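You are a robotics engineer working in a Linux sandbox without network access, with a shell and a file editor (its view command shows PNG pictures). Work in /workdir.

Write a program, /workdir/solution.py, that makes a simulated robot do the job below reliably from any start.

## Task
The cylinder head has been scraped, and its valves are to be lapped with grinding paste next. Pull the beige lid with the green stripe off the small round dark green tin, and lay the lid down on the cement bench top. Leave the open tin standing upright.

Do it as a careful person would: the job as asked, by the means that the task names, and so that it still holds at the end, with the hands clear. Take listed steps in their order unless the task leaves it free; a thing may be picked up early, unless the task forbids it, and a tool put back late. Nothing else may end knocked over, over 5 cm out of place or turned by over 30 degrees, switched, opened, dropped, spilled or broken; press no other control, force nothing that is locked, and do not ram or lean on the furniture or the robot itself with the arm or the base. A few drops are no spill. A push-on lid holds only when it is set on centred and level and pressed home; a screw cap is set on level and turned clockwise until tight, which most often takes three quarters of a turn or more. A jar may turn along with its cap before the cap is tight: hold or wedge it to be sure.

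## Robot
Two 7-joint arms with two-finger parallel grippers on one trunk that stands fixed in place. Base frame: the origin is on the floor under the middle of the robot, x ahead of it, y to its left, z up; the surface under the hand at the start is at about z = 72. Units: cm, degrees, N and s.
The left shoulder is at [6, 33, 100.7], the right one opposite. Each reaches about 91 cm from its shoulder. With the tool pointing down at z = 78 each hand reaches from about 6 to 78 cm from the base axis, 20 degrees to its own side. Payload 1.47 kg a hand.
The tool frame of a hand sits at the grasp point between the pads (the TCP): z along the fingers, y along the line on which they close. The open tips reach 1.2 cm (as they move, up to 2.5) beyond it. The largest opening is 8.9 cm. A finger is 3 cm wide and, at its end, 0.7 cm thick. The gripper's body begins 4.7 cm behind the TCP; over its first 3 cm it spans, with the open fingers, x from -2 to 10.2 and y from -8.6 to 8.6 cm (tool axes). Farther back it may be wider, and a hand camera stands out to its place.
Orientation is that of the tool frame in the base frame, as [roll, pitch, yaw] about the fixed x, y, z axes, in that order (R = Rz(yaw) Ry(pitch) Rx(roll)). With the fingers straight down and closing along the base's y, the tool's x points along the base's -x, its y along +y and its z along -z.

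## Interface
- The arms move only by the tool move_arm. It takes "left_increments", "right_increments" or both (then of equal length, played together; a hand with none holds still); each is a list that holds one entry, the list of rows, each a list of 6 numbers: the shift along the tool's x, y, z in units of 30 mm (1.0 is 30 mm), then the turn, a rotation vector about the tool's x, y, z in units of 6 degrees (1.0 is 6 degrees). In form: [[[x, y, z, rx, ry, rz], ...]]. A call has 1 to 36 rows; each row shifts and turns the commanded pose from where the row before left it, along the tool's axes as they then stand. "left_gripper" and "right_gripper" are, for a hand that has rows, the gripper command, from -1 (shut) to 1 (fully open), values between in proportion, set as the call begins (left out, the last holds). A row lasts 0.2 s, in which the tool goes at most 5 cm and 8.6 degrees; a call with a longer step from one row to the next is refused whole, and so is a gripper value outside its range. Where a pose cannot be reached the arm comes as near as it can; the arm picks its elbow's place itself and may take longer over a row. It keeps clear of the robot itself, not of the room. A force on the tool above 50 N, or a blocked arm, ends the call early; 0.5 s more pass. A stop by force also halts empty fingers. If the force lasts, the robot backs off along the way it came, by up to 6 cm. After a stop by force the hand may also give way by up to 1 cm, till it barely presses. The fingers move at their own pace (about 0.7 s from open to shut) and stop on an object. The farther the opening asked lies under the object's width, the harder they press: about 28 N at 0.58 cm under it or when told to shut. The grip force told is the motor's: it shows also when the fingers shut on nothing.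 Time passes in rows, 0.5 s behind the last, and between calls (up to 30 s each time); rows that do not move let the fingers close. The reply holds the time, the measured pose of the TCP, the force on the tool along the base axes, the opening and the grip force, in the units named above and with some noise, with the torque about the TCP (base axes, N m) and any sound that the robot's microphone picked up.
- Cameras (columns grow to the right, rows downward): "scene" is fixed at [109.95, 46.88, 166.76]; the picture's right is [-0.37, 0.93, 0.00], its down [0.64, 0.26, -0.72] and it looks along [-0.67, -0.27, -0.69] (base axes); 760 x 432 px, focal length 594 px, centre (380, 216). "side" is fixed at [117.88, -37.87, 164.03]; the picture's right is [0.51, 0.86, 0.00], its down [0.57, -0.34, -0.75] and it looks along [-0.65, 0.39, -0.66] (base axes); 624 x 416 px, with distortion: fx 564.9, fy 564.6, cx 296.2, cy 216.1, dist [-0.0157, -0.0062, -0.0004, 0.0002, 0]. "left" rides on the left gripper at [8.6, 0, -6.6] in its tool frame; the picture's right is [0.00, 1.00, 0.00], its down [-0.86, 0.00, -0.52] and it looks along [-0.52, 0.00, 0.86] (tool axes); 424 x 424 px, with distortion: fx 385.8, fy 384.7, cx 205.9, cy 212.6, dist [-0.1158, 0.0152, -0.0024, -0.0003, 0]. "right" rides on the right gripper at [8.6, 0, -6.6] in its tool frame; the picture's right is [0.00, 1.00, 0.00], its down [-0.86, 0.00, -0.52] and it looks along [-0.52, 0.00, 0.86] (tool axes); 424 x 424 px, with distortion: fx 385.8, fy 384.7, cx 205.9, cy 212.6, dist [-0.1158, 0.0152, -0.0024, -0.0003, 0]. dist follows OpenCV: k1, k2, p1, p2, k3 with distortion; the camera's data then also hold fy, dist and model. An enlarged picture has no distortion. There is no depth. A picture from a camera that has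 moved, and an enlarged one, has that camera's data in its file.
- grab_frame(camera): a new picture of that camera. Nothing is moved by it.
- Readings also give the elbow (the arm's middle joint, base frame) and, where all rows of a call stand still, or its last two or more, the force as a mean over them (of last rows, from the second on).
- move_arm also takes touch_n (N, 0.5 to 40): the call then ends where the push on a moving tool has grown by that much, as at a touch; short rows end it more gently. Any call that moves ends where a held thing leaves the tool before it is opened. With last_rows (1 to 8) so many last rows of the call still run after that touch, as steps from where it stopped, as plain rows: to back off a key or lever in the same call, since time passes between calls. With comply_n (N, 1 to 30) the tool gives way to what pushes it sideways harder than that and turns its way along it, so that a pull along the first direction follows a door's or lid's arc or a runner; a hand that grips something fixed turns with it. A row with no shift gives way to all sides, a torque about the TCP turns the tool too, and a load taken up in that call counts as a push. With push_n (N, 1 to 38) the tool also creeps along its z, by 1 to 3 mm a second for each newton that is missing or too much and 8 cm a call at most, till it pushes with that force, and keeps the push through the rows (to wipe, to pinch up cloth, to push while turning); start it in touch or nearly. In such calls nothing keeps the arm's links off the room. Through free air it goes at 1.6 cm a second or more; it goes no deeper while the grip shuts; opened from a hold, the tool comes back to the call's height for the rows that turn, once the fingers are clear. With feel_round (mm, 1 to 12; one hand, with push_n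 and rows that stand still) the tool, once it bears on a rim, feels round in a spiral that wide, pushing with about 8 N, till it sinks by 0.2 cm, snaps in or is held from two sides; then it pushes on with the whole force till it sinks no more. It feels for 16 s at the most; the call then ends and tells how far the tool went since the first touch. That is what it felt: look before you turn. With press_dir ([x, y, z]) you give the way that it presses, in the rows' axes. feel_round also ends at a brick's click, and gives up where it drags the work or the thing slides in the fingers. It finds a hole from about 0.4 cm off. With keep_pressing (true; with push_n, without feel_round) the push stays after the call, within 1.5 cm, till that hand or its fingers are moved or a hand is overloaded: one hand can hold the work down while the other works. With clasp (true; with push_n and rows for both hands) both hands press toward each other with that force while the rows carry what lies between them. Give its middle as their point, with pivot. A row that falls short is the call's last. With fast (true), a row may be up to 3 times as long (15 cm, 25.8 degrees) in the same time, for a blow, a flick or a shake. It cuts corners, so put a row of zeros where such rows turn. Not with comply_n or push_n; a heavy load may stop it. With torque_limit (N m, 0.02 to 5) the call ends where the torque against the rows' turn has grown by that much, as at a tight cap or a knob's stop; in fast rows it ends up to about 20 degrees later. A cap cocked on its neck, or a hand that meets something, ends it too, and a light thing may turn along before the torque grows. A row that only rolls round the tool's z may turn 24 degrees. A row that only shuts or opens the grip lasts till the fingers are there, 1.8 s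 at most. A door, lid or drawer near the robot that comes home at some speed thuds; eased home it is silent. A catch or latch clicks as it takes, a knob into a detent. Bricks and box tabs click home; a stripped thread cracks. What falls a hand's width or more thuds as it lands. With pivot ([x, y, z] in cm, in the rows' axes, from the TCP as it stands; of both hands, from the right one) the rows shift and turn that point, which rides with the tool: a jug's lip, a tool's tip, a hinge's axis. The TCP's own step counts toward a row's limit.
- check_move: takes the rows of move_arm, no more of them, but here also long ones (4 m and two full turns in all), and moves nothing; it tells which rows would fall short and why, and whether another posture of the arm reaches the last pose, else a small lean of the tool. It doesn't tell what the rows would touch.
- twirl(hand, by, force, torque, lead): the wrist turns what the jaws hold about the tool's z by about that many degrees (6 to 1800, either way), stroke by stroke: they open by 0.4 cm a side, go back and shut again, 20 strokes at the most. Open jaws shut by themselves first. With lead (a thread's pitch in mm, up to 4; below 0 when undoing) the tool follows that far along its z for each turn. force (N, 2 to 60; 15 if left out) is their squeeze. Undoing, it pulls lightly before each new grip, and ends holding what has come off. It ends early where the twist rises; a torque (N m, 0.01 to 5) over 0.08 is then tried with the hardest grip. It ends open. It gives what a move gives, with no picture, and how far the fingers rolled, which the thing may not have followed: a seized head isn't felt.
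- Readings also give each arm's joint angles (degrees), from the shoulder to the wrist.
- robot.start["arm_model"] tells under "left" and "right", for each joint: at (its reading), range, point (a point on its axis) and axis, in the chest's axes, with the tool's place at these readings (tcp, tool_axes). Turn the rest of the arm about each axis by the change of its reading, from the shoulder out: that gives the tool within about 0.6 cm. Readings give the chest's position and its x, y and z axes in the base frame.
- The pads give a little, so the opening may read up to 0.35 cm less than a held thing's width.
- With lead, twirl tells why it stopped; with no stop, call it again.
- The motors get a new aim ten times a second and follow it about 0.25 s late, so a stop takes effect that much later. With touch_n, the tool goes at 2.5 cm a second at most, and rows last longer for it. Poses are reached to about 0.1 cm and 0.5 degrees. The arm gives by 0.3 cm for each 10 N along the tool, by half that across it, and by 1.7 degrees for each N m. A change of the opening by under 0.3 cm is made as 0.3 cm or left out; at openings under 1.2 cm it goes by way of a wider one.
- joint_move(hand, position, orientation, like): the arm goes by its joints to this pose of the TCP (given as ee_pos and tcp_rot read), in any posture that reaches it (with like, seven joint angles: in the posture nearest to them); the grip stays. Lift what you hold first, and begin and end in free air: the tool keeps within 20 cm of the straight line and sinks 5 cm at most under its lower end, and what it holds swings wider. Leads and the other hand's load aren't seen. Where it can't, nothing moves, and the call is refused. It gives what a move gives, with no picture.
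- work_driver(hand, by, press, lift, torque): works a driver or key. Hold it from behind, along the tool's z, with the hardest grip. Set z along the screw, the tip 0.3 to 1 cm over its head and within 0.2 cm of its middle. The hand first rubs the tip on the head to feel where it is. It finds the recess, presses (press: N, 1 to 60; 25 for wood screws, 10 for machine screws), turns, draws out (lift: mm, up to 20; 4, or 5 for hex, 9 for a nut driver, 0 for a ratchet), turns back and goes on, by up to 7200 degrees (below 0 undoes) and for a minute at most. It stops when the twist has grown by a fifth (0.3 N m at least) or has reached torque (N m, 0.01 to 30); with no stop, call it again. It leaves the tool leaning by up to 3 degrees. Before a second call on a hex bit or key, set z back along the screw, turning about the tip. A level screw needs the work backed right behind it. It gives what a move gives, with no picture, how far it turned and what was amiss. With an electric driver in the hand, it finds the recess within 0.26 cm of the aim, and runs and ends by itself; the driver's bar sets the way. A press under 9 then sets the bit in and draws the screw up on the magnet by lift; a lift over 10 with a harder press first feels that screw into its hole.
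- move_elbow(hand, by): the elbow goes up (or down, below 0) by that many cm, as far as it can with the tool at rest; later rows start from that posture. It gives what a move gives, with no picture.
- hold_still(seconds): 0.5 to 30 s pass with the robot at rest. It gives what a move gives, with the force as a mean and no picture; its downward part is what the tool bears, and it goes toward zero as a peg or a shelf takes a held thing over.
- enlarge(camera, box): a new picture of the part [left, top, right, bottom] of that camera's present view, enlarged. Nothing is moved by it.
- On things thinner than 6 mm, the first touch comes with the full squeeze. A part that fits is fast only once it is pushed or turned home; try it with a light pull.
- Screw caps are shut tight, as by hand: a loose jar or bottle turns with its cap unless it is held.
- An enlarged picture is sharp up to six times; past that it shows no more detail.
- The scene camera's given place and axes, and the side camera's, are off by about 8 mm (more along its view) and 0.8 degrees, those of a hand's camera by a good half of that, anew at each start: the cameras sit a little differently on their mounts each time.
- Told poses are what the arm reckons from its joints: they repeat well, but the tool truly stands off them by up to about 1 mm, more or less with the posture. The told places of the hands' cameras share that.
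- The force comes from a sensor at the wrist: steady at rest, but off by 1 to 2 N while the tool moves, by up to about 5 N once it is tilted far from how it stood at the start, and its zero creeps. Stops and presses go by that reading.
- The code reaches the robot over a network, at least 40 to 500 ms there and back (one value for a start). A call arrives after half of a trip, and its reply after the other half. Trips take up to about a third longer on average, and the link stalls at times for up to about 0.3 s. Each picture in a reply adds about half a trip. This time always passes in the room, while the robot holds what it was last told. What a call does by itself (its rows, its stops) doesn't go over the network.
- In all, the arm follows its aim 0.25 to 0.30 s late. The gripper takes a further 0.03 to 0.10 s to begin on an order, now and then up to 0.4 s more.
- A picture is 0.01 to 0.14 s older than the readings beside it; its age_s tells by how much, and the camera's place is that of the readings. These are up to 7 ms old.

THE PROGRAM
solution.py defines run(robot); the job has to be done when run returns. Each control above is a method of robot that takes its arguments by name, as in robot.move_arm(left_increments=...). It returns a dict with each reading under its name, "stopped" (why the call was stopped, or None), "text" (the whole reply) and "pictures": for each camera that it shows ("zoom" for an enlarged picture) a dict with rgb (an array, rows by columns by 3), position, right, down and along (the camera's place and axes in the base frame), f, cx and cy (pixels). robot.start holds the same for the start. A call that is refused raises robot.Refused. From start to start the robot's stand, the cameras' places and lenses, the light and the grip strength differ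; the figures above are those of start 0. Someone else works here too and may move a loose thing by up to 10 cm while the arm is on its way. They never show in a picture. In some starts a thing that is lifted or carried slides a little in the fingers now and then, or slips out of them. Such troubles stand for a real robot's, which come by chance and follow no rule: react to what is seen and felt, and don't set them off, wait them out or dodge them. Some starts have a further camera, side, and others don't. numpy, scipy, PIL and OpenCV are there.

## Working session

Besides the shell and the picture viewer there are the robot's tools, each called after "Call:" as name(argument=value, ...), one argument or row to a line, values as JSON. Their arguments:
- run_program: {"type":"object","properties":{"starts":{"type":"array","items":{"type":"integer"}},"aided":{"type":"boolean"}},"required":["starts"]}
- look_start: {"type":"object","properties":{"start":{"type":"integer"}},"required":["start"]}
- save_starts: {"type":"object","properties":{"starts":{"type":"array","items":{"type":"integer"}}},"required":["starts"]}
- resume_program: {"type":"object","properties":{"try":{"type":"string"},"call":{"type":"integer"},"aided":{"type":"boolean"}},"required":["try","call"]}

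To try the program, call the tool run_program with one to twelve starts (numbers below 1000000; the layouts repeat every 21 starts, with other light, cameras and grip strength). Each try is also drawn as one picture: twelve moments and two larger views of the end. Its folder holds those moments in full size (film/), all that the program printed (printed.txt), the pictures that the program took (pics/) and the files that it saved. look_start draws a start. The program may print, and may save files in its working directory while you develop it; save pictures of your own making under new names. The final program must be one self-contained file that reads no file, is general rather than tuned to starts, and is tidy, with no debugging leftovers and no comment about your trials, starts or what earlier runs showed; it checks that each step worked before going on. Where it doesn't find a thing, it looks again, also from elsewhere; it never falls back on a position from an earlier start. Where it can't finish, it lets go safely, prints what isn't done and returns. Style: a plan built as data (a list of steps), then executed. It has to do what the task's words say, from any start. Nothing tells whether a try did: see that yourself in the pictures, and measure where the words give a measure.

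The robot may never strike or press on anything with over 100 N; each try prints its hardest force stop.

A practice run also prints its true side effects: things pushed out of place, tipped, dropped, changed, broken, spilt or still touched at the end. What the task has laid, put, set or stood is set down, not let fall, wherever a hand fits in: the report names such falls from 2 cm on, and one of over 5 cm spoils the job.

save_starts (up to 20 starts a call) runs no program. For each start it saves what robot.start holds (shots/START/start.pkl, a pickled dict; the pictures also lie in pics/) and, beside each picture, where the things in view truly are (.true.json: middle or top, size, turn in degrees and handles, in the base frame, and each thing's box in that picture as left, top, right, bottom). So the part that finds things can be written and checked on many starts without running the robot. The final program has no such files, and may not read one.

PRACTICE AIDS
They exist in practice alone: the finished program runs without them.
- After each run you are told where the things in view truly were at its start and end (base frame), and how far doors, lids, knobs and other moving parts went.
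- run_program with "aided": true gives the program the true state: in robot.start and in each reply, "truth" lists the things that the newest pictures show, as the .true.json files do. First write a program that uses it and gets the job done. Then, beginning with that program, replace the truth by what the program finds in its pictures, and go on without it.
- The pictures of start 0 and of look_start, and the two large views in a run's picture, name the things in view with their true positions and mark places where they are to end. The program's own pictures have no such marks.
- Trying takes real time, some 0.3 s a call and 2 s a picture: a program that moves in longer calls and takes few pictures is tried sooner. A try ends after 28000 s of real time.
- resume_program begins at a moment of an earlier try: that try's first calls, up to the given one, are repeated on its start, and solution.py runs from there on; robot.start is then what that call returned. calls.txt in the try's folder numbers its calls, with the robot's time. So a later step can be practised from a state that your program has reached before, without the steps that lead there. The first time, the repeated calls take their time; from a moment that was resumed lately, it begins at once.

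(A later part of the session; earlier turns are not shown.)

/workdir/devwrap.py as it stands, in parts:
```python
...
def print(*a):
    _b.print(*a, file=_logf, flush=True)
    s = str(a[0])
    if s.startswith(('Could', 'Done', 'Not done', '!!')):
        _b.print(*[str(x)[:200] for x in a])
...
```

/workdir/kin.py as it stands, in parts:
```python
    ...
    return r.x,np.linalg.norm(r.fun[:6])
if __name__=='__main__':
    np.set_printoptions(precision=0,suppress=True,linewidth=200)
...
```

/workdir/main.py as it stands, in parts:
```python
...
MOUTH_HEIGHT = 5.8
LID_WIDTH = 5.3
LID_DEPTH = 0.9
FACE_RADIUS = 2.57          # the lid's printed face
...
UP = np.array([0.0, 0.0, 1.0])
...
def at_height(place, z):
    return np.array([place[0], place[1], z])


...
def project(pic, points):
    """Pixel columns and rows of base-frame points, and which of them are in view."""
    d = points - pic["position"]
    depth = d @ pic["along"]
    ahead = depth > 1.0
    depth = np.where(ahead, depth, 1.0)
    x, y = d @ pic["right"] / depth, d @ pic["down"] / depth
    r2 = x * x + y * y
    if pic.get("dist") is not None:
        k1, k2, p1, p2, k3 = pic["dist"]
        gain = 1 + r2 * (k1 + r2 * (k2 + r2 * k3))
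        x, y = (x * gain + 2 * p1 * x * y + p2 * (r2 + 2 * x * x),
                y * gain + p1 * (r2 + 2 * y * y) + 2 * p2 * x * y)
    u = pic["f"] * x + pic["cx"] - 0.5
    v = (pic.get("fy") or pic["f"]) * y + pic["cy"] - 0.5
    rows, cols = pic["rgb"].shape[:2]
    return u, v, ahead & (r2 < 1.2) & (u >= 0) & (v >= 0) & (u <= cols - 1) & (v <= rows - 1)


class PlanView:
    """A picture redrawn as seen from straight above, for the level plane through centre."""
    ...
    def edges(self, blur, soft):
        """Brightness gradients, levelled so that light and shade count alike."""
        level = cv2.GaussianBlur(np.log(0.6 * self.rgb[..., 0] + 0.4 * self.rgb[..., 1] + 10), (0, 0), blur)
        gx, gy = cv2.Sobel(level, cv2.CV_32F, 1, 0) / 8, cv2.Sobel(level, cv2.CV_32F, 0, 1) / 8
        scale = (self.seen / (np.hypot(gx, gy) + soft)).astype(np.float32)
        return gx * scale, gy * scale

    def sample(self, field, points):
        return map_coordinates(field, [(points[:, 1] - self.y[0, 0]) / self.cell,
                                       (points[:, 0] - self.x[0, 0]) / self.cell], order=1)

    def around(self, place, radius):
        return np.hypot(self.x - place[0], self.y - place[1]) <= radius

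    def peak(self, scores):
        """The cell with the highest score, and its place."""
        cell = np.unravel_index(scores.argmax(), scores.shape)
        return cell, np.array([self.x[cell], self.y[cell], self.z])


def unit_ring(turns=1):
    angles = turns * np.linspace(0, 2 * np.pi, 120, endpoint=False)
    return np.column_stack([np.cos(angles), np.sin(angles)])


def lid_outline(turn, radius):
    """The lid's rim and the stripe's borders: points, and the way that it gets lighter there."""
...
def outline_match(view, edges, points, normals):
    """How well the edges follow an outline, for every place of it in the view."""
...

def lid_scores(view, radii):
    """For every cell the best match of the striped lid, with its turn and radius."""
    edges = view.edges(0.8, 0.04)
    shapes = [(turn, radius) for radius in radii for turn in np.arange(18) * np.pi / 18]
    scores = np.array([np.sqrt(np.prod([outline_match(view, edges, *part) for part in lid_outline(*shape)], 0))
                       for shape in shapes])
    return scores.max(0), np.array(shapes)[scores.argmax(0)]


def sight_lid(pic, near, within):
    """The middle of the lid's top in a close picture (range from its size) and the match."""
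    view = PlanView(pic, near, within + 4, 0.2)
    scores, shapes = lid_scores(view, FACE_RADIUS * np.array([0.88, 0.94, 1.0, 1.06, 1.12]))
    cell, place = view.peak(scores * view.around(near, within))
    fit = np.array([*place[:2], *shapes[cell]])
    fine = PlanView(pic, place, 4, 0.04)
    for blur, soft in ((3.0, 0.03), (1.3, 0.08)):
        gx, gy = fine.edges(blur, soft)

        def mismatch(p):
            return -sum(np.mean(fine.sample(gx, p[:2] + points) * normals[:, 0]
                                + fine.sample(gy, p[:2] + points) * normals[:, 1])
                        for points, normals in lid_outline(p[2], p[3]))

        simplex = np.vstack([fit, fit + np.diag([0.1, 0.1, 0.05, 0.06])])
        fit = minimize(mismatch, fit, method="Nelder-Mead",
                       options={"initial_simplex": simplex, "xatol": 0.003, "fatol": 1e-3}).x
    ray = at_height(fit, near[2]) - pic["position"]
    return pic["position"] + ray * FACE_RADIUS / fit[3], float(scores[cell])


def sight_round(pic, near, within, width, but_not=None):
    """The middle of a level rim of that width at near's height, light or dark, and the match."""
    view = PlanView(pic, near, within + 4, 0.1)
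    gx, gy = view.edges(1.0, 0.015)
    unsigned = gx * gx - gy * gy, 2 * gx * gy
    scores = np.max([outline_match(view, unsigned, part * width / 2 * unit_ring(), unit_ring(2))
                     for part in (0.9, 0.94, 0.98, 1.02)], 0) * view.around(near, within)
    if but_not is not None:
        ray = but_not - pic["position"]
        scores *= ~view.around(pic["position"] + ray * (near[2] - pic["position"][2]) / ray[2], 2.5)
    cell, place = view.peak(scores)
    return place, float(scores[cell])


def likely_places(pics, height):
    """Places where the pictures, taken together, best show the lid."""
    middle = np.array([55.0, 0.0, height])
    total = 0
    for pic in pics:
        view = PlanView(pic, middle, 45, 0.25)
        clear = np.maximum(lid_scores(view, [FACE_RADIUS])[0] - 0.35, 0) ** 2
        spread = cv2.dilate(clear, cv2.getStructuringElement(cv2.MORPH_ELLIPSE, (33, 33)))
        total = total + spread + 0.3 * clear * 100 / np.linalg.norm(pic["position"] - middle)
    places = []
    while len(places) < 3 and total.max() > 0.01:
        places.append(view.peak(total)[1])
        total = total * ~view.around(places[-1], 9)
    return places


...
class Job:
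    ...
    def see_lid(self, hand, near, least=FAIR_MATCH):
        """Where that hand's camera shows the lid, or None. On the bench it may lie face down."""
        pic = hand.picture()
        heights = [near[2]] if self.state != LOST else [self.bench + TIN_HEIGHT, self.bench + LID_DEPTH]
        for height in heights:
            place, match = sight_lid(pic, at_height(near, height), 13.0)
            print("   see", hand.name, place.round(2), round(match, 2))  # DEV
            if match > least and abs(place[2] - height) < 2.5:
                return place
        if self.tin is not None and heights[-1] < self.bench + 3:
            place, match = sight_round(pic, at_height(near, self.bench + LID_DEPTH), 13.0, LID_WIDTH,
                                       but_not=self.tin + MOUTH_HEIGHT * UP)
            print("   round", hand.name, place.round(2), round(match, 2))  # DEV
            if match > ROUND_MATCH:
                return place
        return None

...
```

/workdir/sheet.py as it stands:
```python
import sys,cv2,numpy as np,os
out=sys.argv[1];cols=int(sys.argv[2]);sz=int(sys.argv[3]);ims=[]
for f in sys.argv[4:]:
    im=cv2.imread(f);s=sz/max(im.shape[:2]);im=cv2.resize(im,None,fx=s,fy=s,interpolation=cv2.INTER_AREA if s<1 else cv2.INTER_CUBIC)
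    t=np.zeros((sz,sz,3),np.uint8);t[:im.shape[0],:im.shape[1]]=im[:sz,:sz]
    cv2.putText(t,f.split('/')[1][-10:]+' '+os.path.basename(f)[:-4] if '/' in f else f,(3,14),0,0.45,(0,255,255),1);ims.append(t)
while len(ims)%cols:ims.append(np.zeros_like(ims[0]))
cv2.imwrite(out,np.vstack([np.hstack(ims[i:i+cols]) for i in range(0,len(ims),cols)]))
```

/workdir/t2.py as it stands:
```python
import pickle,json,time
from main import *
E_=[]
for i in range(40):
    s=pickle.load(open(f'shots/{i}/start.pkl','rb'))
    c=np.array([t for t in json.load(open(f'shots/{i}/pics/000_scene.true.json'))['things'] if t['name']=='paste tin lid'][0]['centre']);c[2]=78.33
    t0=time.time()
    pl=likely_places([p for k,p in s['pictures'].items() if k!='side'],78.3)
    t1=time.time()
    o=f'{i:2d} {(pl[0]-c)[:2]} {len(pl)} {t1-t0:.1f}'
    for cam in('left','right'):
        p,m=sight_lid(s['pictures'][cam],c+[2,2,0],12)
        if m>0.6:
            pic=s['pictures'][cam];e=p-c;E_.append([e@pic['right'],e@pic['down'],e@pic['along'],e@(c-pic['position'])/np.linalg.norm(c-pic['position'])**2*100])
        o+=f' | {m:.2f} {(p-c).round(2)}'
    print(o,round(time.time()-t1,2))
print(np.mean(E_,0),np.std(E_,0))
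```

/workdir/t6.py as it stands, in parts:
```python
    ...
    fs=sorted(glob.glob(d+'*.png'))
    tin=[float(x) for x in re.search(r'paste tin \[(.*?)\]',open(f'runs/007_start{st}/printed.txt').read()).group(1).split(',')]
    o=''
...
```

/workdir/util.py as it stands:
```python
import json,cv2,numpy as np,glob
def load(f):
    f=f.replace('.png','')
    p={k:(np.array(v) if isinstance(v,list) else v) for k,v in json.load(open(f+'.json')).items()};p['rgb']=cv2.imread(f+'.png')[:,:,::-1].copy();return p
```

Call:
run_program(
  starts=[0,1,2,3,4,6],
  aided=true,
)

```text
start 0: the program ran to its end; ended at 195 s after 133 calls; force stops 0; side effects: none; picture: runs/009_start0/film.png
truly, at the start (base frame, cm): grinding paste tin middle [51.0, 1.0, 74.9], turned -90.0 degrees; cement bench top top [53.0, 1.0, 72.0], turned -90.0 degrees; small exhaust valve middle [41.9, -19.0, 72.7], turned -90.0 degrees; large intake valve middle [41.9, 21.0, 72.8], turned -90.0 degrees; paste tin lid middle [51.0, 1.0, 77.9], turned -90.0 degrees; cylinder head middle [62.5, 37.5, 77.0], turned -90.0 degrees; lapping stick middle [67.0, -29.1, 72.9], turned -90.0 degrees; T-handle scraper middle [88.2, 4.9, 91.4], turned 177.0 degrees; small rag middle [84.8, -25.4, 89.8], its own corners [[78.7, -22.3, 89.1], [80.9, -29.7, 87.7], [90.9, -28.4, 90.9], [89.0, -20.5, 90.1]], 79% lying open
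truly, at the end (base frame, cm): grinding paste tin middle [51.0, 1.0, 74.9], turned -90.0 degrees; cement bench top top [53.0, 1.0, 72.0], turned -90.0 degrees; small exhaust valve middle [41.9, -19.0, 72.7], turned -90.0 degrees; paste tin lid middle [51.0, 1.0, 78.0], turned -92.0 degrees; large intake valve middle [41.9, 21.0, 72.8], turned -90.0 degrees; cylinder head middle [62.5, 37.5, 77.0], turned -90.0 degrees; lapping stick middle [67.0, -29.1, 72.9], turned -90.0 degrees; T-handle scraper middle [88.2, 4.9, 91.4], turned 177.0 degrees; small rag middle [84.8, -25.4, 89.8], its own corners [[78.7, -22.3, 89.1], [80.9, -29.7, 87.7], [90.9, -28.4, 90.9], [89.0, -20.5, 90.1]], 79% lying open
Could not feel the lid's height: the right hand's camera does not show the lid where it was
Could not feel the lid's height: the right hand's camera does not show the lid where it was
!! lid now [51.  1. 78.] 0
Could not lay the lid down: the lid has slipped out of the fingers
Could not feel the lid's height: the right hand's camera does not show the lid where it was
Could not feel the lid's height: the right hand's camera does not show the lid where it was
Not done: could not feel the lid's height.

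start 1: the program ran to its end; ended at 183 s after 103 calls; force stops 0; side effects: none; picture: runs/009_start1/film.png
truly, at the start (base frame, cm): grinding paste tin middle [61.0, 1.0, 74.9], turned -90.0 degrees; cement bench top top [63.0, 1.0, 72.0], turned -90.0 degrees; small exhaust valve middle [51.9, -19.0, 72.7], turned -90.0 degrees; large intake valve middle [51.9, 21.0, 72.8], turned -90.0 degrees; paste tin lid middle [61.0, 1.0, 77.9], turned -90.0 degrees; cylinder head middle [72.5, 37.5, 77.0], turned -90.0 degrees
truly, at the end (base frame, cm): grinding paste tin middle [61.0, 1.0, 74.9], turned -90.0 degrees; cement bench top top [63.0, 1.0, 72.0], turned -90.0 degrees; small exhaust valve middle [51.9, -19.0, 72.7], turned -90.0 degrees; large intake valve middle [51.9, 21.0, 72.8], turned -90.0 degrees; paste tin lid middle [63.4, 9.9, 72.4], turned 57.0 degrees; cylinder head middle [72.5, 37.5, 77.0], turned -90.0 degrees
!! lid now [63.4  9.9 72.5] 180
Could not lay the lid down: the lid has slipped out of the fingers
Could not pick the fallen lid up: the left hand's camera does not show the lid where it was
Could not pick the fallen lid up: the left hand's camera does not show the lid where it was
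Could not pick the fallen lid up: the left hand's camera does not show the lid where it was
Could not pick the fallen lid up: the left hand's camera does not show the lid where it was
Not done: could not pick the fallen lid up.

start 2: the program ran to its end; ended at 168 s after 97 calls; force stops 0; side effects: none; picture: runs/009_start2/film.png
truly, at the start (base frame, cm): grinding paste tin middle [56.0, 1.0, 74.9], turned -90.0 degrees; cement bench top top [58.0, 1.0, 72.0], turned -90.0 degrees; small exhaust valve middle [46.9, -19.0, 72.7], turned -90.0 degrees; paste tin lid middle [56.0, 1.0, 77.9], turned -90.0 degrees; large intake valve middle [46.9, 21.0, 72.8], turned -90.0 degrees; lapping stick middle [72.0, -29.1, 72.9], turned -90.0 degrees; cylinder head middle [67.5, 37.5, 77.0], turned -90.0 degrees
truly, at the end (base frame, cm): grinding paste tin middle [55.7, 1.1, 74.9], turned -90.0 degrees; cement bench top top [58.0, 1.0, 72.0], turned -90.0 degrees; paste tin lid middle [58.4, 13.1, 72.4], turned 65.0 degrees; large intake valve middle [46.9, 21.0, 72.8], turned -90.0 degrees; small exhaust valve middle [46.9, -19.0, 72.7], turned -90.0 degrees; cylinder head middle [67.5, 37.5, 77.0], turned -90.0 degrees; T-handle scraper middle [93.2, 4.9, 91.4], turned 177.0 degrees; cream-handled pick middle [93.5, 2.3, 91.3], turned -6.0 degrees; low wooden stool middle [98.2, 14.3, 81.5], turned -90.0 degrees; lapping stick middle [72.0, -29.1, 72.9], turned -90.0 degrees; narrow oily rag middle [91.7, -15.4, 90.1], its own corners [[84.1, -16.5, 88.7], [91.2, -23.1, 89.6], [98.7, -14.7, 92.1], [91.3, -8.1, 91.6]], 76% lying open
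!! lid now [58.2 11.1 72.5] 180
Could not lay the lid down: the lid has slipped out of the fingers
Could not pick the fallen lid up: the left hand's camera does not show the lid where it was
Could not pick the fallen lid up: the left hand's camera does not show the lid where it was
Done: the lid lies on the bench and the open tin stands upright.

start 3: the program ran to its end; ended at 155 s after 104 calls; force stops 0; side effects: none; picture: runs/009_start3/film.png
truly, at the start (base frame, cm): grinding paste tin middle [51.0, 1.0, 74.9], turned -90.0 degrees; cement bench top top [53.0, 1.0, 72.0], turned -90.0 degrees; large intake valve middle [41.9, 21.0, 72.8], turned -90.0 degrees; paste tin lid middle [51.0, 1.0, 77.9], turned -90.0 degrees; small exhaust valve middle [41.9, -19.0, 72.7], turned -90.0 degrees; cylinder head middle [62.5, 37.5, 77.0], turned -90.0 degrees; lapping stick middle [67.0, -29.1, 72.9], turned -90.0 degrees; T-handle scraper middle [88.2, 4.9, 91.4], turned 177.0 degrees; small rag middle [84.8, -25.4, 89.8], its own corners [[78.7, -22.3, 89.1], [80.9, -29.7, 87.7], [90.9, -28.4, 90.9], [89.0, -20.5, 90.1]], 79% lying open
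truly, at the end (base frame, cm): grinding paste tin middle [50.8, 1.0, 74.9], turned -89.0 degrees; cement bench top top [53.0, 1.0, 72.0], turned -90.0 degrees; large intake valve middle [41.9, 21.0, 72.8], turned -90.0 degrees; small exhaust valve middle [41.9, -19.0, 72.7], turned -90.0 degrees; paste tin lid middle [52.3, 9.8, 72.4], turned 70.0 degrees; cylinder head middle [62.5, 37.5, 77.0], turned -90.0 degrees; lapping stick middle [67.0, -29.1, 72.9], turned -90.0 degrees; T-handle scraper middle [88.2, 4.9, 91.4], turned 177.0 degrees; small rag middle [84.8, -25.4, 89.8], its own corners [[78.7, -22.3, 89.1], [80.9, -29.7, 87.7], [90.9, -28.4, 90.9], [89.0, -20.5, 90.1]], 79% lying open
!! lid now [52.3  9.8 72.5] 180
Could not lay the lid down: the lid has slipped out of the fingers
Could not pick the fallen lid up: the left hand's camera does not show the lid where it was
Could not pick the fallen lid up: the left hand's camera does not show the lid where it was
Could not pick the fallen lid up: the left hand's camera does not show the lid where it was
Could not pick the fallen lid up: the left hand's camera does not show the lid where it was
Not done: could not pick the fallen lid up.

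start 4: the program ran to its end; ended at 109 s after 71 calls; force stops 0; side effects: none; picture: runs/009_start4/film.png
truly, at the start (base frame, cm): grinding paste tin middle [61.0, 1.0, 74.9], turned -90.0 degrees; cement bench top top [63.0, 1.0, 72.0], turned -90.0 degrees; small exhaust valve middle [51.9, -19.0, 72.7], turned -90.0 degrees; large intake valve middle [51.9, 21.0, 72.8], turned -90.0 degrees; paste tin lid middle [61.0, 1.0, 77.9], turned -90.0 degrees; cylinder head middle [72.5, 37.5, 77.0], turned -90.0 degrees
truly, at the end (base frame, cm): 
!! lid now [55.2  8.8 72.5] 180
Could not lay the lid down: the lid has slipped out of the fingers
Done: the lid lies on the bench and the open tin stands upright.

start 6: the program ran to its end; ended at 111 s after 83 calls; force stops 0; side effects: none; picture: runs/009_start6/film.png
truly, at the start (base frame, cm): grinding paste tin middle [51.0, 1.0, 74.9], turned -90.0 degrees; cement bench top top [53.0, 1.0, 72.0], turned -90.0 degrees; large intake valve middle [41.9, 21.0, 72.8], turned -90.0 degrees; paste tin lid middle [51.0, 1.0, 77.9], turned -90.0 degrees; small exhaust valve middle [41.9, -19.0, 72.7], turned -90.0 degrees; cylinder head middle [62.5, 37.5, 77.0], turned -90.0 degrees; lapping stick middle [67.0, -29.1, 72.9], turned -90.0 degrees; T-handle scraper middle [88.2, 4.9, 91.4], turned 177.0 degrees; small rag middle [84.8, -25.4, 89.8], its own corners [[78.7, -22.3, 89.1], [80.9, -29.7, 87.7], [90.9, -28.4, 90.9], [89.0, -20.5, 90.1]], 79% lying open; narrow oily rag middle [86.7, -15.4, 90.1], its own corners [[79.1, -16.5, 88.7], [86.2, -23.1, 89.6], [93.7, -14.7, 92.1], [86.3, -8.1, 91.6]], 76% lying open; split pin middle [77.7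, 10.5, 72.1], turned -152.0 degrees
truly, at the end (base frame, cm): grinding paste tin middle [50.9, 1.0, 74.9], turned -89.0 degrees; cement bench top top [53.0, 1.0, 72.0], turned -90.0 degrees; paste tin lid middle [60.8, 5.7, 72.4], turned -36.0 degrees; split pin middle [77.7, 10.5, 72.1], turned -152.0 degrees; T-handle scraper middle [88.2, 4.9, 91.4], turned 177.0 degrees; large intake valve middle [41.9, 21.0, 72.8], turned -90.0 degrees; cream-handled pick middle [88.5, 2.3, 91.3], turned -6.0 degrees; small exhaust valve middle [41.9, -19.0, 72.7], turned -90.0 degrees; cylinder head middle [62.5, 37.5, 77.0], turned -90.0 degrees; low wooden stool middle [93.2, 14.3, 81.5], turned -90.0 degrees; narrow oily rag middle [86.7, -15.4, 90.1], its own corners [[79.1, -16.5, 88.7], [86.2, -23.1, 89.6], [93.7, -14.7, 92.1], [86.3, -8.1, 91.6]], 76% lying open; lapping stick middle [67.0, -29.1, 72.9], turned -90.0 degrees; small rag middle [84.8, -25.4, 89.8], its own corners [[78.7, -22.3, 89.1], [80.9, -29.7, 87.7], [90.9, -28.4, 90.9], [89.0, -20.5, 90.1]], 79% lying open; engine crankcase middle [94.4, -16.3, 87.9], turned -90.0 degrees
!! lid now [59.   4.7 72.5] 180
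Could not lay the lid down: the lid has slipped out of the fingers
Could not pick the fallen lid up: the left hand's camera does not show the lid where it was
Done: the lid lies on the bench and the open tin stands upright.
```

```bash
cd /workdir && grep -v '^    #\|TRUE' runs/009_start0/log.txt | cut -c1-120 | head -60; for s in 1 2 3 4 6; do echo --- $s; sed -n '/!! lid now/,$p' runs/009_start$s/log.txt | grep -v '^    #' | cut -c1-100 | head -22; done; ls runs/009_start0/pics/*.png | head -30 | xargs -n1 basename | tr '\n' ' '
```

```text
== find the lid
   see left [51.65  1.3  77.98] 0.72
== bring the right hand to the tin's side
   see right [51.3   0.75 79.34] 0.74
== choose clear spots for the lid
   spots [[53.0, 9.6, 72.0], [56.6, 8.0, 72.0], [59.2, 5.1, 72.0]]
== match the hands' cameras
   see left [51.53  1.15 77.99] 0.63
   see right [51.24  0.75 79.33] 0.72
   shifts [ 0.14 -0.19 -0.66 -0.56  0.1   0.41]
   see left [50.81  0.98 78.83] 0.79
   see right [51.38  0.92 78.69] 0.73
   shifts [ 0.4   0.06 -0.64 -0.47 -0.2   0.58]
== feel the lid's height
   see left [51.1   1.17 78.75] 0.78
   see right [52.69  6.45 74.98] 0.38
Could not feel the lid's height: the right hand's camera does not show the lid where it was
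== find the lid
   see left [51.23  1.36 78.62] 0.72
== bring the right hand to the tin's side
   see right [51.19  1.22 78.7 ] 0.74
== choose clear spots for the lid
   spots [[52.9, 10.1, 72.0], [56.5, 8.5, 72.0], [59.0, 5.6, 72.0]]
== match the hands' cameras
   see left [51.13  1.17 78.67] 0.64
   see right [51.13  1.17 78.72] 0.72
   shifts [ 0.4   0.06 -0.65 -0.48 -0.2   0.59]
   see left [51.11  1.18 78.79] 0.79
   see right [51.13  1.18 78.71] 0.73
   shifts [ 0.41  0.06 -0.64 -0.47 -0.21  0.59]
== feel the lid's height
   see left [51.11  1.19 78.76] 0.79
   see right [49.61  0.2  77.75] 0.39
Could not feel the lid's height: the right hand's camera does not show the lid where it was
== find the lid
   see left [51.23  1.37 78.62] 0.72
== bring the right hand to the tin's side
   see right [51.15  1.23 78.72] 0.74
== choose clear spots for the lid
   spots [[52.8, 10.1, 72.0], [56.4, 8.5, 72.0], [59.0, 5.6, 72.0]]
== match the hands' cameras
   see left [51.15  1.17 78.67] 0.64
   see right [51.12  1.17 78.72] 0.71
   shifts [ 0.41  0.07 -0.64 -0.47 -0.21  0.6 ]
   see left [51.12  1.2  78.77] 0.79
   see right [51.12  1.17 78.72] 0.73
   shifts [ 0.41  0.07 -0.64 -0.46 -0.2   0.6 ]
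== feel the lid's height
   see left [51.13  1.2  78.77] 0.79
   see right [51.22  1.44 78.54] 0.38
   shifts [ 0.43  0.06 -0.42 -0.68 -0.22  0.65]
   height 78.29652294868878
== hold the tin
   see right [51.12  1.19 78.49] 0.64
   see right [50.96  1.08 78.56] 0.62
   see right [51.07  1.33 78.4 ] 0.63
   see right [50.98  1.26 78.47] 0.66
   tin [51.0367841   1.25386041 71.99652295]
== grip the lid
== pull the lid off
--- 1
!! lid now [63.4  9.9 72.5] 180
== lay the lid down
Could not lay the lid down: the lid has slipped out of the fingers
== find the lid
   see left [56.54  9.67 84.83] 0.3
   see left [63.05 -0.33 73.98] 0.24
   round left [63.12  9.62 72.95] 0.84
== pick the fallen lid up
   see left [59.1   0.51 75.49] 0.27
   round left [63.32  9.92 72.95] 0.61
   see left [63.23  1.98 68.83] 0.28
   round left [60.92  0.32 72.95] 0.53
Could not pick the fallen lid up: the left hand's camera does not show the lid where it was
== find the lid
   see left [57.26  9.75 84.88] 0.29
   see left [59.05  9.03 80.68] 0.23
   round left [63.22  9.62 72.95] 0.84
== pick the fallen lid up
   see left [59.26  0.87 75.9 ] 0.28
   round left [63.42  9.82 72.95] 0.62
   see left [57.39  2.2  72.88] 0.31
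   round left [60.92  0.32 72.95] 0.53
--- 2
!! lid now [58.2 11.1 72.5] 180
== lay the lid down
Could not lay the lid down: the lid has slipped out of the fingers
== find the lid
   see left [50.84 11.26 86.03] 0.25
   see left [52.4   3.66 78.72] 0.22
   round left [57.93 11.25 72.93] 0.8
== pick the fallen lid up
   see left [57.21  7.12 75.31] 0.29
   round left [58.13 11.25 72.93] 0.69
   see left [50.98  2.32 69.88] 0.33
   round left [55.43  0.35 72.93] 0.56
Could not pick the fallen lid up: the left hand's camera does not show the lid where it was
== find the lid
   see left [51.76 11.07 85.62] 0.25
   see left [57.11  0.23 73.97] 0.22
   round left [57.93 11.25 72.93] 0.8
== pick the fallen lid up
   see left [56.56  6.61 73.82] 0.3
   round left [58.03 11.25 72.93] 0.69
   see left [49.9   0.24 68.18] 0.32
   round left [55.43  0.35 72.93] 0.56
--- 3
!! lid now [52.3  9.8 72.5] 180
== lay the lid down
Could not lay the lid down: the lid has slipped out of the fingers
== find the lid
   see left [45.9   9.94 82.99] 0.3
   see left [47.44 10.08 79.4 ] 0.25
   round left [51.65  9.79 72.99] 0.85
== pick the fallen lid up
   see left [50.49  5.8  74.36] 0.29
   round left [51.85 10.19 72.99] 0.62
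   see left [48.48  2.39 73.3 ] 0.33
   round left [50.75  0.59 72.99] 0.56
Could not pick the fallen lid up: the left hand's camera does not show the lid where it was
== find the lid
   see left [46.51  9.91 82.03] 0.29
   see left [49.25  8.98 75.08] 0.25
   round left [51.65  9.79 72.99] 0.85
== pick the fallen lid up
   see left [50.34  5.24 73.03] 0.28
   round left [51.85 10.19 72.99] 0.61
   see left [47.96  0.86 72.08] 0.31
   round left [50.75  0.59 72.99] 0.58
--- 4
!! lid now [55.2  8.8 72.5] 180
== lay the lid down
Could not lay the lid down: the lid has slipped out of the fingers
== find the lid
   see left [50.77  9.75 83.3 ] 0.26
   see left [66.95 -2.54 70.33] 0.23
   round left [54.98  9.03 72.9 ] 0.82
== pick the fallen lid up
   see left [63.02 -1.82 70.48] 0.35
   round left [54.98  9.03 72.9 ] 0.69
   see left [55.46  8.03 70.66] 0.34
   round left [54.98  8.83 72.9 ] 0.58
      TRUE paste tin lid [55.1, 8.7, 74.0] tilt 180 yaw 134.0
== staged event
== lay the lid down
      TRUE paste tin lid [53.9, 10.4, 73.7] tilt 180 yaw 133.0
      TRUE paste tin lid [53.9, 10.3, 72.5] tilt 180 yaw 133.0
== let go of the tin
== check the lid
   see left [52.52 10.31 75.21] 0.26
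   round left [53.68 10.33 72.9 ] 0.63
== check the tin
--- 6
!! lid now [59.   4.7 72.5] 180
== lay the lid down
Could not lay the lid down: the lid has slipped out of the fingers
== find the lid
   see left [50.99  6.29 81.42] 0.31
   see left [55.26  4.33 75.85] 0.27
   round left [58.39  5.08 72.91] 0.79
== pick the fallen lid up
   see left [50.06  0.71 75.79] 0.38
   round left [59.19  4.88 72.91] 0.57
   see left [56.16  5.56 69.39] 0.35
   round left [50.59  1.08 72.91] 0.53
Could not pick the fallen lid up: the left hand's camera does not show the lid where it was
== find the lid
   see left [53.81  6.2  80.28] 0.29
   see left [54.87  6.16 77.9 ] 0.25
   round left [58.59  4.98 72.91] 0.83
== pick the fallen lid up
   see left [49.88  0.63 75.55] 0.37
   round left [59.39  4.98 72.91] 0.56
   see left [61.29  4.81 75.46] 0.33
   round left [59.19  4.98 72.91] 0.55
000_left.png 000_right.png 000_scene.png 000_side.png 001_scene.png 002_right.png 003_left.png 004_side.png 006_left.png 009_right.png 011_left.png 013_left.png 014_right.png 017_left.png 018_right.png 019_left.png 022_right.png 030_left.png 032_right.png 035_left.png 037_left.png 038_right.png 041_left.png 042_right.png 043_left.png 046_right.png 054_left.png 056_right.png 059_left.png 061_left.png 
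```

```bash
cd /workdir && python sheet.py s.png 4 320 runs/009_start0/pics/018_right.png runs/009_start0/pics/022_right.png runs/009_start0/pics/046_right.png $(ls runs/008_start17/pics/*right.png | sed -n 6p) $(ls runs/009_start1/pics/*left.png | tail -3) $(ls runs/009_start3/pics/*left.png | tail -1)  $(ls runs/009_start6/pics/*left.png | tail -4)
```

```text
(no output)
```

View /workdir/s.png

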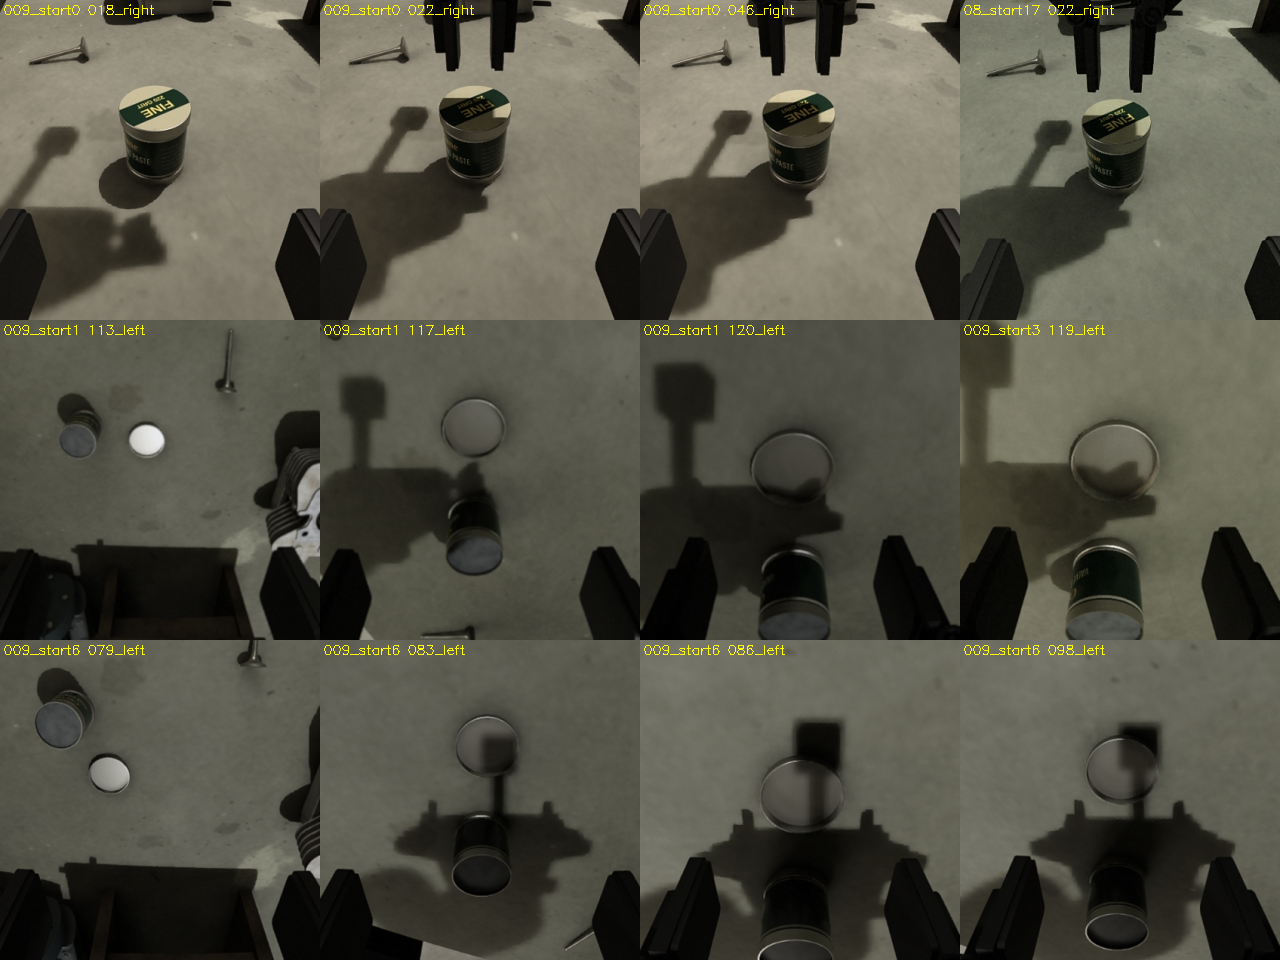

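```bash
cd /workdir && cat > t7.py <<'EOF'
import glob,re,os,pickle,sys
from multiprocessing import Pool
from main import *
from util import load
def items():
    out=[]
    for d in sorted(glob.glob('runs/00[789]_*')):
        log=open(d+('/log.txt' if os.path.exists(d+'/log.txt') else '/printed.txt')).read()
        tin=[float(x) for x in re.search(r'paste tin \[(.*?)\]',log).group(1).split(',')]
        pre=log.split('== grip the lid')[0]
        last=int(re.findall(r'#(\d+) t',pre)[-1])
        for f in sorted(glob.glob(d+'/pics/*.png')):
            n=int(os.path.basename(f)[:3])
            if ('left' in f or 'right' in f) and 4<n<=last+2: out.append((f,np.array([tin[0],tin[1],78.3])))
    return out
def variants(view):
    e=view.edges(0.8,0.04); gx,gy=view.edges(0.8,0.02); un=(gx*gx-gy*gy,2*gx*gy)
    A=B=C=D=0
    for r in FACE_RADIUS*np.array([0.88,0.94,1.0,1.06,1.12]):
        ring=outline_match(view,un,r*unit_ring(),unit_ring(2))
        for t in np.arange(18)*np.pi/18:
            rim,st=[outline_match(view,e,*p) for p in lid_outline(t,r)]
            A=np.maximum(A,np.sqrt(rim*st)); B=np.maximum(B,np.sqrt(ring*st)); C=np.maximum(C,np.sqrt(np.maximum(ring,rim)*st)); D=np.maximum(D,np.sqrt((ring+rim)/2*st))
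    return A,B,C,D
def one(it):
    cv2.setNumThreads(1)
    f,c=it;p=load(f)
    if not project(p,c+3*np.array([[1,0,0],[-1,0,0],[0,1,0],[0,-1,0]]))[2].all(): return None
    v=PlanView(p,c,17,0.2);near=v.around(c,1.9);far=~v.around(c,2.6)&v.around(c,13)
    return f,[(s[near].max(),s[far].max()) for s in variants(v)]
if __name__=='__main__':
    R=[r for r in Pool(os.cpu_count()).map(one,items()) if r]
    a=np.array([r[1] for r in R]);print(len(R))
    for k in range(a.shape[1]):
        print('ABCD'[k],'true',np.percentile(a[:,k,0],[0,1,5,50]).round(2),'false',np.percentile(a[:,k,1],[50,95,99,100]).round(2),'gap',np.percentile(a[:,k,0]-a[:,k,1],[0,1,5,50]).round(2))
    for i in np.argsort(a[:,1,0])[:8]: print(R[i][0],a[i].round(2).tolist())
    print()
    for i in np.argsort(a[:,0,0])[:8]: print(R[i][0],a[i].round(2).tolist())
EOF
nproc; time python t7.py
```

```text
2
340
A true [0.39 0.46 0.56 0.72] false [0.33 0.42 0.45 0.47] gap [0.03 0.1  0.18 0.39]
B true [0.54 0.6  0.65 0.72] false [0.43 0.5  0.55 0.57] gap [0.01 0.1  0.17 0.28]
C true [0.54 0.6  0.65 0.72] false [0.44 0.5  0.55 0.57] gap [0.01 0.1  0.17 0.28]
D true [0.5  0.53 0.6  0.72] false [0.33 0.39 0.4  0.42] gap [0.12 0.18 0.25 0.39]
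runs/008_start17/pics/013_left.png [[0.46000000834465027, 0.20999999344348907], [0.5400000214576721, 0.5400000214576721], [0.5400000214576721, 0.5400000214576721], [0.5, 0.3799999952316284]]
runs/007_start2/pics/019_right.png [[0.5799999833106995, 0.3700000047683716], [0.6000000238418579, 0.41999998688697815], [0.6000000238418579, 0.41999998688697815], [0.5899999737739563, 0.3499999940395355]]
runs/009_start2/pics/023_right.png [[0.4699999988079071, 0.4000000059604645], [0.6000000238418579, 0.4099999964237213], [0.6000000238418579, 0.4099999964237213], [0.5299999713897705, 0.4000000059604645]]
runs/008_start12/pics/022_right.png [[0.5600000023841858, 0.3799999952316284], [0.6000000238418579, 0.44999998807907104], [0.6000000238418579, 0.44999998807907104], [0.5799999833106995, 0.3799999952316284]]
runs/008_start16/pics/023_right.png [[0.5400000214576721, 0.3799999952316284], [0.6000000238418579, 0.4099999964237213], [0.6000000238418579, 0.4099999964237213], [0.5699999928474426, 0.36000001430511475]]
runs/007_start9/pics/019_right.png [[0.5299999713897705, 0.4000000059604645], [0.6200000047683716, 0.4399999976158142], [0.6200000047683716, 0.4399999976158142], [0.5799999833106995, 0.36000001430511475]]
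runs/008_start18/pics/024_right.png [[0.5400000214576721, 0.38999998569488525], [0.6200000047683716, 0.4399999976158142], [0.6200000047683716, 0.4399999976158142], [0.5799999833106995, 0.3700000047683716]]
runs/007_start0/pics/019_right.png [[0.5, 0.3499999940395355], [0.6299999952316284, 0.4399999976158142], [0.6299999952316284, 0.4399999976158142], [0.5699999928474426, 0.33000001311302185]]

runs/009_start0/pics/046_right.png [[0.38999998569488525, 0.3499999940395355], [0.6700000166893005, 0.4000000059604645], [0.6700000166893005, 0.4000000059604645], [0.5099999904632568, 0.3400000035762787]]
runs/009_start0/pics/022_right.png [[0.4000000059604645, 0.3499999940395355], [0.6700000166893005, 0.4300000071525574], [0.6700000166893005, 0.4300000071525574], [0.5199999809265137, 0.3400000035762787]]
runs/009_start0/pics/070_right.png [[0.4000000059604645, 0.3499999940395355], [0.6700000166893005, 0.4099999964237213], [0.6700000166893005, 0.4099999964237213], [0.5199999809265137, 0.33000001311302185]]
runs/008_start17/pics/013_left.png [[0.46000000834465027, 0.20999999344348907], [0.5400000214576721, 0.5400000214576721], [0.5400000214576721, 0.5400000214576721], [0.5, 0.3799999952316284]]
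runs/009_start2/pics/023_right.png [[0.4699999988079071, 0.4000000059604645], [0.6000000238418579, 0.4099999964237213], [0.6000000238418579, 0.4099999964237213], [0.5299999713897705, 0.4000000059604645]]
runs/007_start0/pics/019_right.png [[0.5, 0.3499999940395355], [0.6299999952316284, 0.4399999976158142], [0.6299999952316284, 0.4399999976158142], [0.5699999928474426, 0.33000001311302185]]
runs/007_start5/pics/012_right.png [[0.5299999713897705, 0.36000001430511475], [0.699999988079071, 0.4300000071525574], [0.699999988079071, 0.4300000071525574], [0.6200000047683716, 0.3100000023841858]]
runs/007_start1/pics/012_right.png [[0.5299999713897705, 0.3199999928474426], [0.7099999785423279, 0.4300000071525574], [0.7099999785423279, 0.4300000071525574], [0.6299999952316284, 0.3100000023841858]]
real	1m25.342s
user	2m45.557s
sys	0m0.601s
```

```bash
cd /workdir && python - <<'EOF'
s=open('main.py').read()
old=s[s.index("def lid_scores("):s.index("def sight_lid(")]
new='''def ring_scores(view, radius, blur):
    """For every cell how well a circle round it is followed by edges, light or dark."""
    gx, gy = view.edges(blur, 0.018)
    return outline_match(view, (gx * gx - gy * gy, 2 * gx * gy), radius * unit_ring(), unit_ring(2))


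def lid_scores(view, radii):
    """For every cell the best match of the striped lid, with its turn and radius."""
    edges, scores, shapes = view.edges(0.8, 0.04), [], []
    for radius in radii:
        ring = ring_scores(view, radius, 0.8)       # in shade the lid may be darker than the bench
        for turn in np.arange(18) * np.pi / 18:
            rim, stripe = (outline_match(view, edges, *part) for part in lid_outline(turn, radius))
            scores.append(np.sqrt(stripe * (rim + ring) / 2))
            shapes.append((turn, radius))
    return np.max(scores, 0), np.array(shapes)[np.argmax(scores, 0)]


'''
s=s.replace(old,new)
old=s[s.index("def sight_round("):s.index("def likely_places(")]
new='''def sight_round(pic, near, within, width, tin=None):
    """The middle of a level rim of that width at near's height, away from the tin, and the match."""
    view = PlanView(pic, near, within + 4, 0.1)
    scores = np.max([ring_scores(view, part * width / 2, 1.0) for part in (0.9, 0.94, 0.98, 1.02)], 0)
    scores *= view.around(near, within)
    for height in np.linspace(0, MOUTH_HEIGHT, 7) if tin is not None else ():
        ray = tin + height * UP - pic["position"]
        scores *= ~view.around(pic["position"] + ray * (near[2] - pic["position"][2]) / ray[2], 2.5)
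    cell, place = view.peak(scores)
    return place, float(scores[cell])


'''
s=s.replace(old,new)
s=s.replace('''            place, match = sight_round(pic, at_height(near, self.bench + LID_DEPTH), 13.0, LID_WIDTH,
                                       but_not=self.tin + MOUTH_HEIGHT * UP)''','''            place, match = sight_round(pic, at_height(near, self.bench + LID_DEPTH), 13.0, LID_WIDTH, self.tin)''')
open('main.py','w').write(s)
EOF
cat > t8.py <<'EOF'
import glob,re,os,pickle,sys
from multiprocessing import Pool
from main import *
from util import load
from t7 import items
def fitv(pic,near,mode):
    view = PlanView(pic, near, 7, 0.2)
    scores, shapes = lid_scores(view, FACE_RADIUS * np.array([0.88, 0.94, 1.0, 1.06, 1.12]))
    cell, place = view.peak(scores * view.around(near, 3))
    fit0 = np.array([*place[:2], *shapes[cell]])
    fine = PlanView(pic, place, 4, 0.04);out=[]
    for w in mode:
        fit=fit0
        for blur, soft in ((3.0, 0.03), (1.3, 0.08)):
            gx, gy = fine.edges(blur, soft)
            def mismatch(p):
                t=0
                for k,(points, normals) in enumerate(lid_outline(p[2], p[3])):
                    a=fine.sample(gx, p[:2] + points) * normals[:, 0]+ fine.sample(gy, p[:2] + points) * normals[:, 1]
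                    t+=np.mean(a if k else np.maximum(a,-w*a))
                return -t
            simplex = np.vstack([fit, fit + np.diag([0.1, 0.1, 0.05, 0.06])])
            fit = minimize(mismatch, fit, method="Nelder-Mead",options={"initial_simplex": simplex, "xatol": 0.003, "fatol": 1e-3}).x
        ray = at_height(fit, near[2]) - pic["position"]
        out.append(pic["position"] + ray * FACE_RADIUS / fit[3])
    return out
def one(it):
    cv2.setNumThreads(1)
    f,c=it;p=load(f)
    if not project(p,c+3*np.array([[1,0,0],[-1,0,0],[0,1,0],[0,-1,0]]))[2].all(): return None
    return f,[[(q-c)@p[k] for k in('right','down','along')] for q in fitv(p,c,(-1,0,0.5,1))]
if __name__=='__main__':
    R=[r for r in Pool(2).map(one,items()) if r]
    a=np.array([r[1] for r in R]);g=np.array([r[0].split('/')[1]+r[0][-8:] for r in R])
    res=a.copy()
    for k in set(g): res[g==k]-=np.median(a[g==k],0)
    for m in range(4): print(m,'mean',a[:,m].mean(0).round(2),'sd',res[:,m].std(0).round(2),'max',np.abs(res[:,m]).max(0).round(2))
    for i in np.argsort(-np.abs(res[:,0,2]))[:8]: print(R[i][0],res[i,:,2].round(2))
EOF
time python t8.py; sed -i 's/m>0.6/m>0.55/' t2.py; python t2.py | cut -c1-110
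```

```text
0 mean [ 0.15  0.07 -0.26] sd [0.06 0.06 0.1 ] max [0.32 0.27 0.61]
1 mean [ 0.15  0.07 -0.25] sd [0.06 0.06 0.06] max [0.31 0.27 0.22]
2 mean [ 0.15  0.07 -0.26] sd [0.06 0.06 0.06] max [0.31 0.27 0.25]
3 mean [ 0.15  0.07 -0.26] sd [0.06 0.06 0.07] max [0.31 0.27 0.4 ]
runs/007_start1/pics/012_right.png [-0.61 -0.05 -0.03 -0.01]
runs/007_start0/pics/012_right.png [-0.45 -0.07 -0.03 -0.01]
runs/008_start16/pics/023_right.png [0.43 0.14 0.12 0.11]
runs/009_start2/pics/023_right.png [0.42 0.12 0.11 0.1 ]
runs/008_start14/pics/023_right.png [0.4  0.19 0.18 0.19]
runs/009_start4/pics/023_right.png [0.39 0.12 0.11 0.08]
runs/008_start8/pics/022_right.png [0.37 0.12 0.11 0.11]
runs/009_start0/pics/046_right.png [0.35 0.13 0.13 0.11]
 0 [0.5 0.5] 1 1.5 | 0.74 [ 0.62  0.37 -0.32] | 0.31 [-7.43 -7.59  4.69] 1.76
 1 [ 1.  -0.5] 2 1.5 | 0.73 [0.02 0.1  1.04] | 0.64 [-0.08  0.53 -0.09] 1.46
 2 [-0.25  0.5 ] 3 1.5 | 0.73 [-0.09  0.34 -0.26] | 0.60 [-0.01  0.59  0.76] 1.43
 3 [ 0.5  -0.25] 3 2.1 | 0.64 [-1.11  0.05  1.19] | 0.64 [ 0.6  -0.12 -0.26] 1.25
 4 [0.5  0.25] 3 1.5 | 0.70 [ 0.53  0.19 -0.42] | 0.69 [-0.1  -0.23  0.57] 1.21
 5 [0.25 0.  ] 3 1.5 | 0.76 [-0.3   0.21  0.5 ] | 0.56 [ 0.3   0.08 -0.34] 1.25
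 6 [0.25 0.25] 2 1.4 | 0.75 [0.06 0.63 0.6 ] | 0.67 [-0.19  0.18  0.73] 1.12
 7 [1. 0.] 3 1.8 | 0.74 [0.52 0.4  0.59] | 0.50 [-0.21 -0.17  0.79] 1.13
 8 [-0.75 -1.25] 1 1.4 | 0.20 [ 1.08 -0.34 -7.84] | 0.17 [-1.09 -1.88 -7.44] 1.24
 9 [-0.25  1.5 ] 2 1.5 | 0.31 [ 9.09  1.87 -3.26] | 0.52 [ 0.01  0.11 -0.27] 1.23
10 [-1.5 -1. ] 3 1.5 | 0.28 [16.4   2.74 -4.32] | 0.07 [ 1.37 -7.17 -3.42] 1.41
11 [ 0.5  -0.25] 3 1.6 | 0.74 [-0.26  0.33  0.87] | 0.70 [-0.05  0.2   0.11] 1.41
12 [0. 0.] 3 1.6 | 0.36 [ 0.3  -0.44  0.47] | 0.68 [ 0.12  0.27 -0.56] 1.39
13 [-0.25 -0.25] 2 1.5 | 0.75 [-0.02 -0.39 -0.36] | 0.03 [ 22.85   4.39 -17.63] 1.53
14 [-0.25 -0.5 ] 3 1.8 | 0.73 [-0.81  0.1   0.72] | 0.64 [ 0.31 -0.24 -0.94] 2.21
15 [-0.5  -0.75] 2 1.4 | 0.73 [-0.82 -0.38  0.49] | 0.10 [ 9.58 -7.12 -1.89] 1.2
16 [0.  0.5] 3 1.5 | 0.73 [-0.49  0.78  0.48] | 0.34 [-0.78 -0.39  1.28] 1.64
17 [1.   1.25] 2 2.0 | 0.29 [-0.52  2.08 -5.4 ] | 0.69 [0.23 0.72 0.85] 1.41
18 [ 0.   -0.25] 2 1.6 | 0.73 [ 0.08 -0.14 -0.04] | 0.40 [  9.99   8.38 -11.7 ] 1.44
19 [ 0.75 -0.25] 1 1.5 | 0.74 [-0.52  0.41  1.28] | 0.12 [ 1.3  -6.79 -1.29] 1.45
20 [0.   0.75] 1 1.6 | 0.74 [0.34 0.3  0.7 ] | 0.70 [-0.67  0.29  0.49] 1.97
21 [-0.25  0.  ] 1 2.4 | 0.49 [-0.93  0.65  1.34] | 0.64 [-0.08  0.33 -0.89] 2.16
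22 [ 0.   -0.25] 3 2.7 | 0.75 [-0.72  0.29  0.87] | 0.09 [ 9.93 -7.03  0.41] 1.54
23 [0.   0.25] 2 1.5 | 0.74 [ 0.17  0.35 -0.1 ] | 0.68 [-0.46 -0.12 -0.33] 1.28
24 [-1.25 -0.5 ] 3 1.4 | 0.53 [-0.98  0.43  0.19] | 0.19 [ -0.93   3.14 -14.9 ] 1.07
25 [ 0.25 -0.25] 1 1.3 | 0.24 [ 7.56  2.34 -3.16] | 0.70 [ 0.02 -0.3   0.2 ] 1.01
26 [0.5 0. ] 3 1.2 | 0.73 [0.17 0.34 0.49] | 0.07 [10.19 -7.36  2.16] 1.05
27 [-0.5  -0.25] 3 1.5 | 0.07 [ 8.37 11.16  3.03] | 0.60 [-0.54 -0.33  0.23] 1.55
28 [ 0.25 -0.75] 2 1.5 | 0.74 [-0.88 -0.17  1.23] | 0.68 [-0.15  0.12 -0.21] 1.07
29 [1.5  1.25] 3 1.4 | 0.54 [-0.02  0.44  0.57] | 0.25 [-1.25 -0.52 -7.03] 0.99
30 [-0.25 -0.25] 3 1.5 | 0.41 [ 0.09 -0.21  0.24] | 0.69 [-0.15 -0.19 -0.1 ] 1.34
31 [ 0.   -0.75] 2 1.8 | 0.73 [-1.    0.06  1.4 ] | 0.67 [ 0.06  0.25 -0.7 ] 1.4
32 [0.25 0.5 ] 2 1.8 | 0.75 [-0.11  0.68  0.37] | 0.69 [-0.23  0.95  0.08] 1.4
33 [ 0.75 -0.25] 3 1.7 | 0.30 [14.38  3.47 -1.25] | 0.27 [16.02 -2.34 -9.35] 1.47
34 [0.5 0. ] 3 1.7 | 0.74 [-0.05  0.59  0.77] | 0.32 [-5.43 -5.9  -0.45] 1.77
35 [ 0.25 -0.5 ] 3 2.1 | 0.77 [-0.31  0.11  0.89] | 0.10 [ 2.17 -5.82 -5.64] 1.38
36 [0.25 0.5 ] 1 1.9 | 0.73 [ 0.7   0.22 -0.67] | 0.68 [-0.42 -0.3  -0.17] 1.51
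37 [-0.5  -0.25] 1 1.8 | 0.28 [14.82  3.01 -4.37] | 0.69 [-0.55 -0.32  0.15] 1.42
38 [ 0.5 -0.5] 2 2.4 | 0.34 [-0.16  0.68  0.17] | 0.58 [-0.01  0.04  0.69] 1.8
39 [-0.25  0.25] 3 1.9 | 0.75 [ 0.34  0.06 -0.73] | 0.69 [-0.01 -0.24 -0.36] 1.39
[ 0.16323019  0.0172288  -0.26291515 -0.64480971] [0.32616953 0.32438518 0.66635144 1.54367396]
real	1m7.536s
user	1m51.463s
sys	0m1.751s
```

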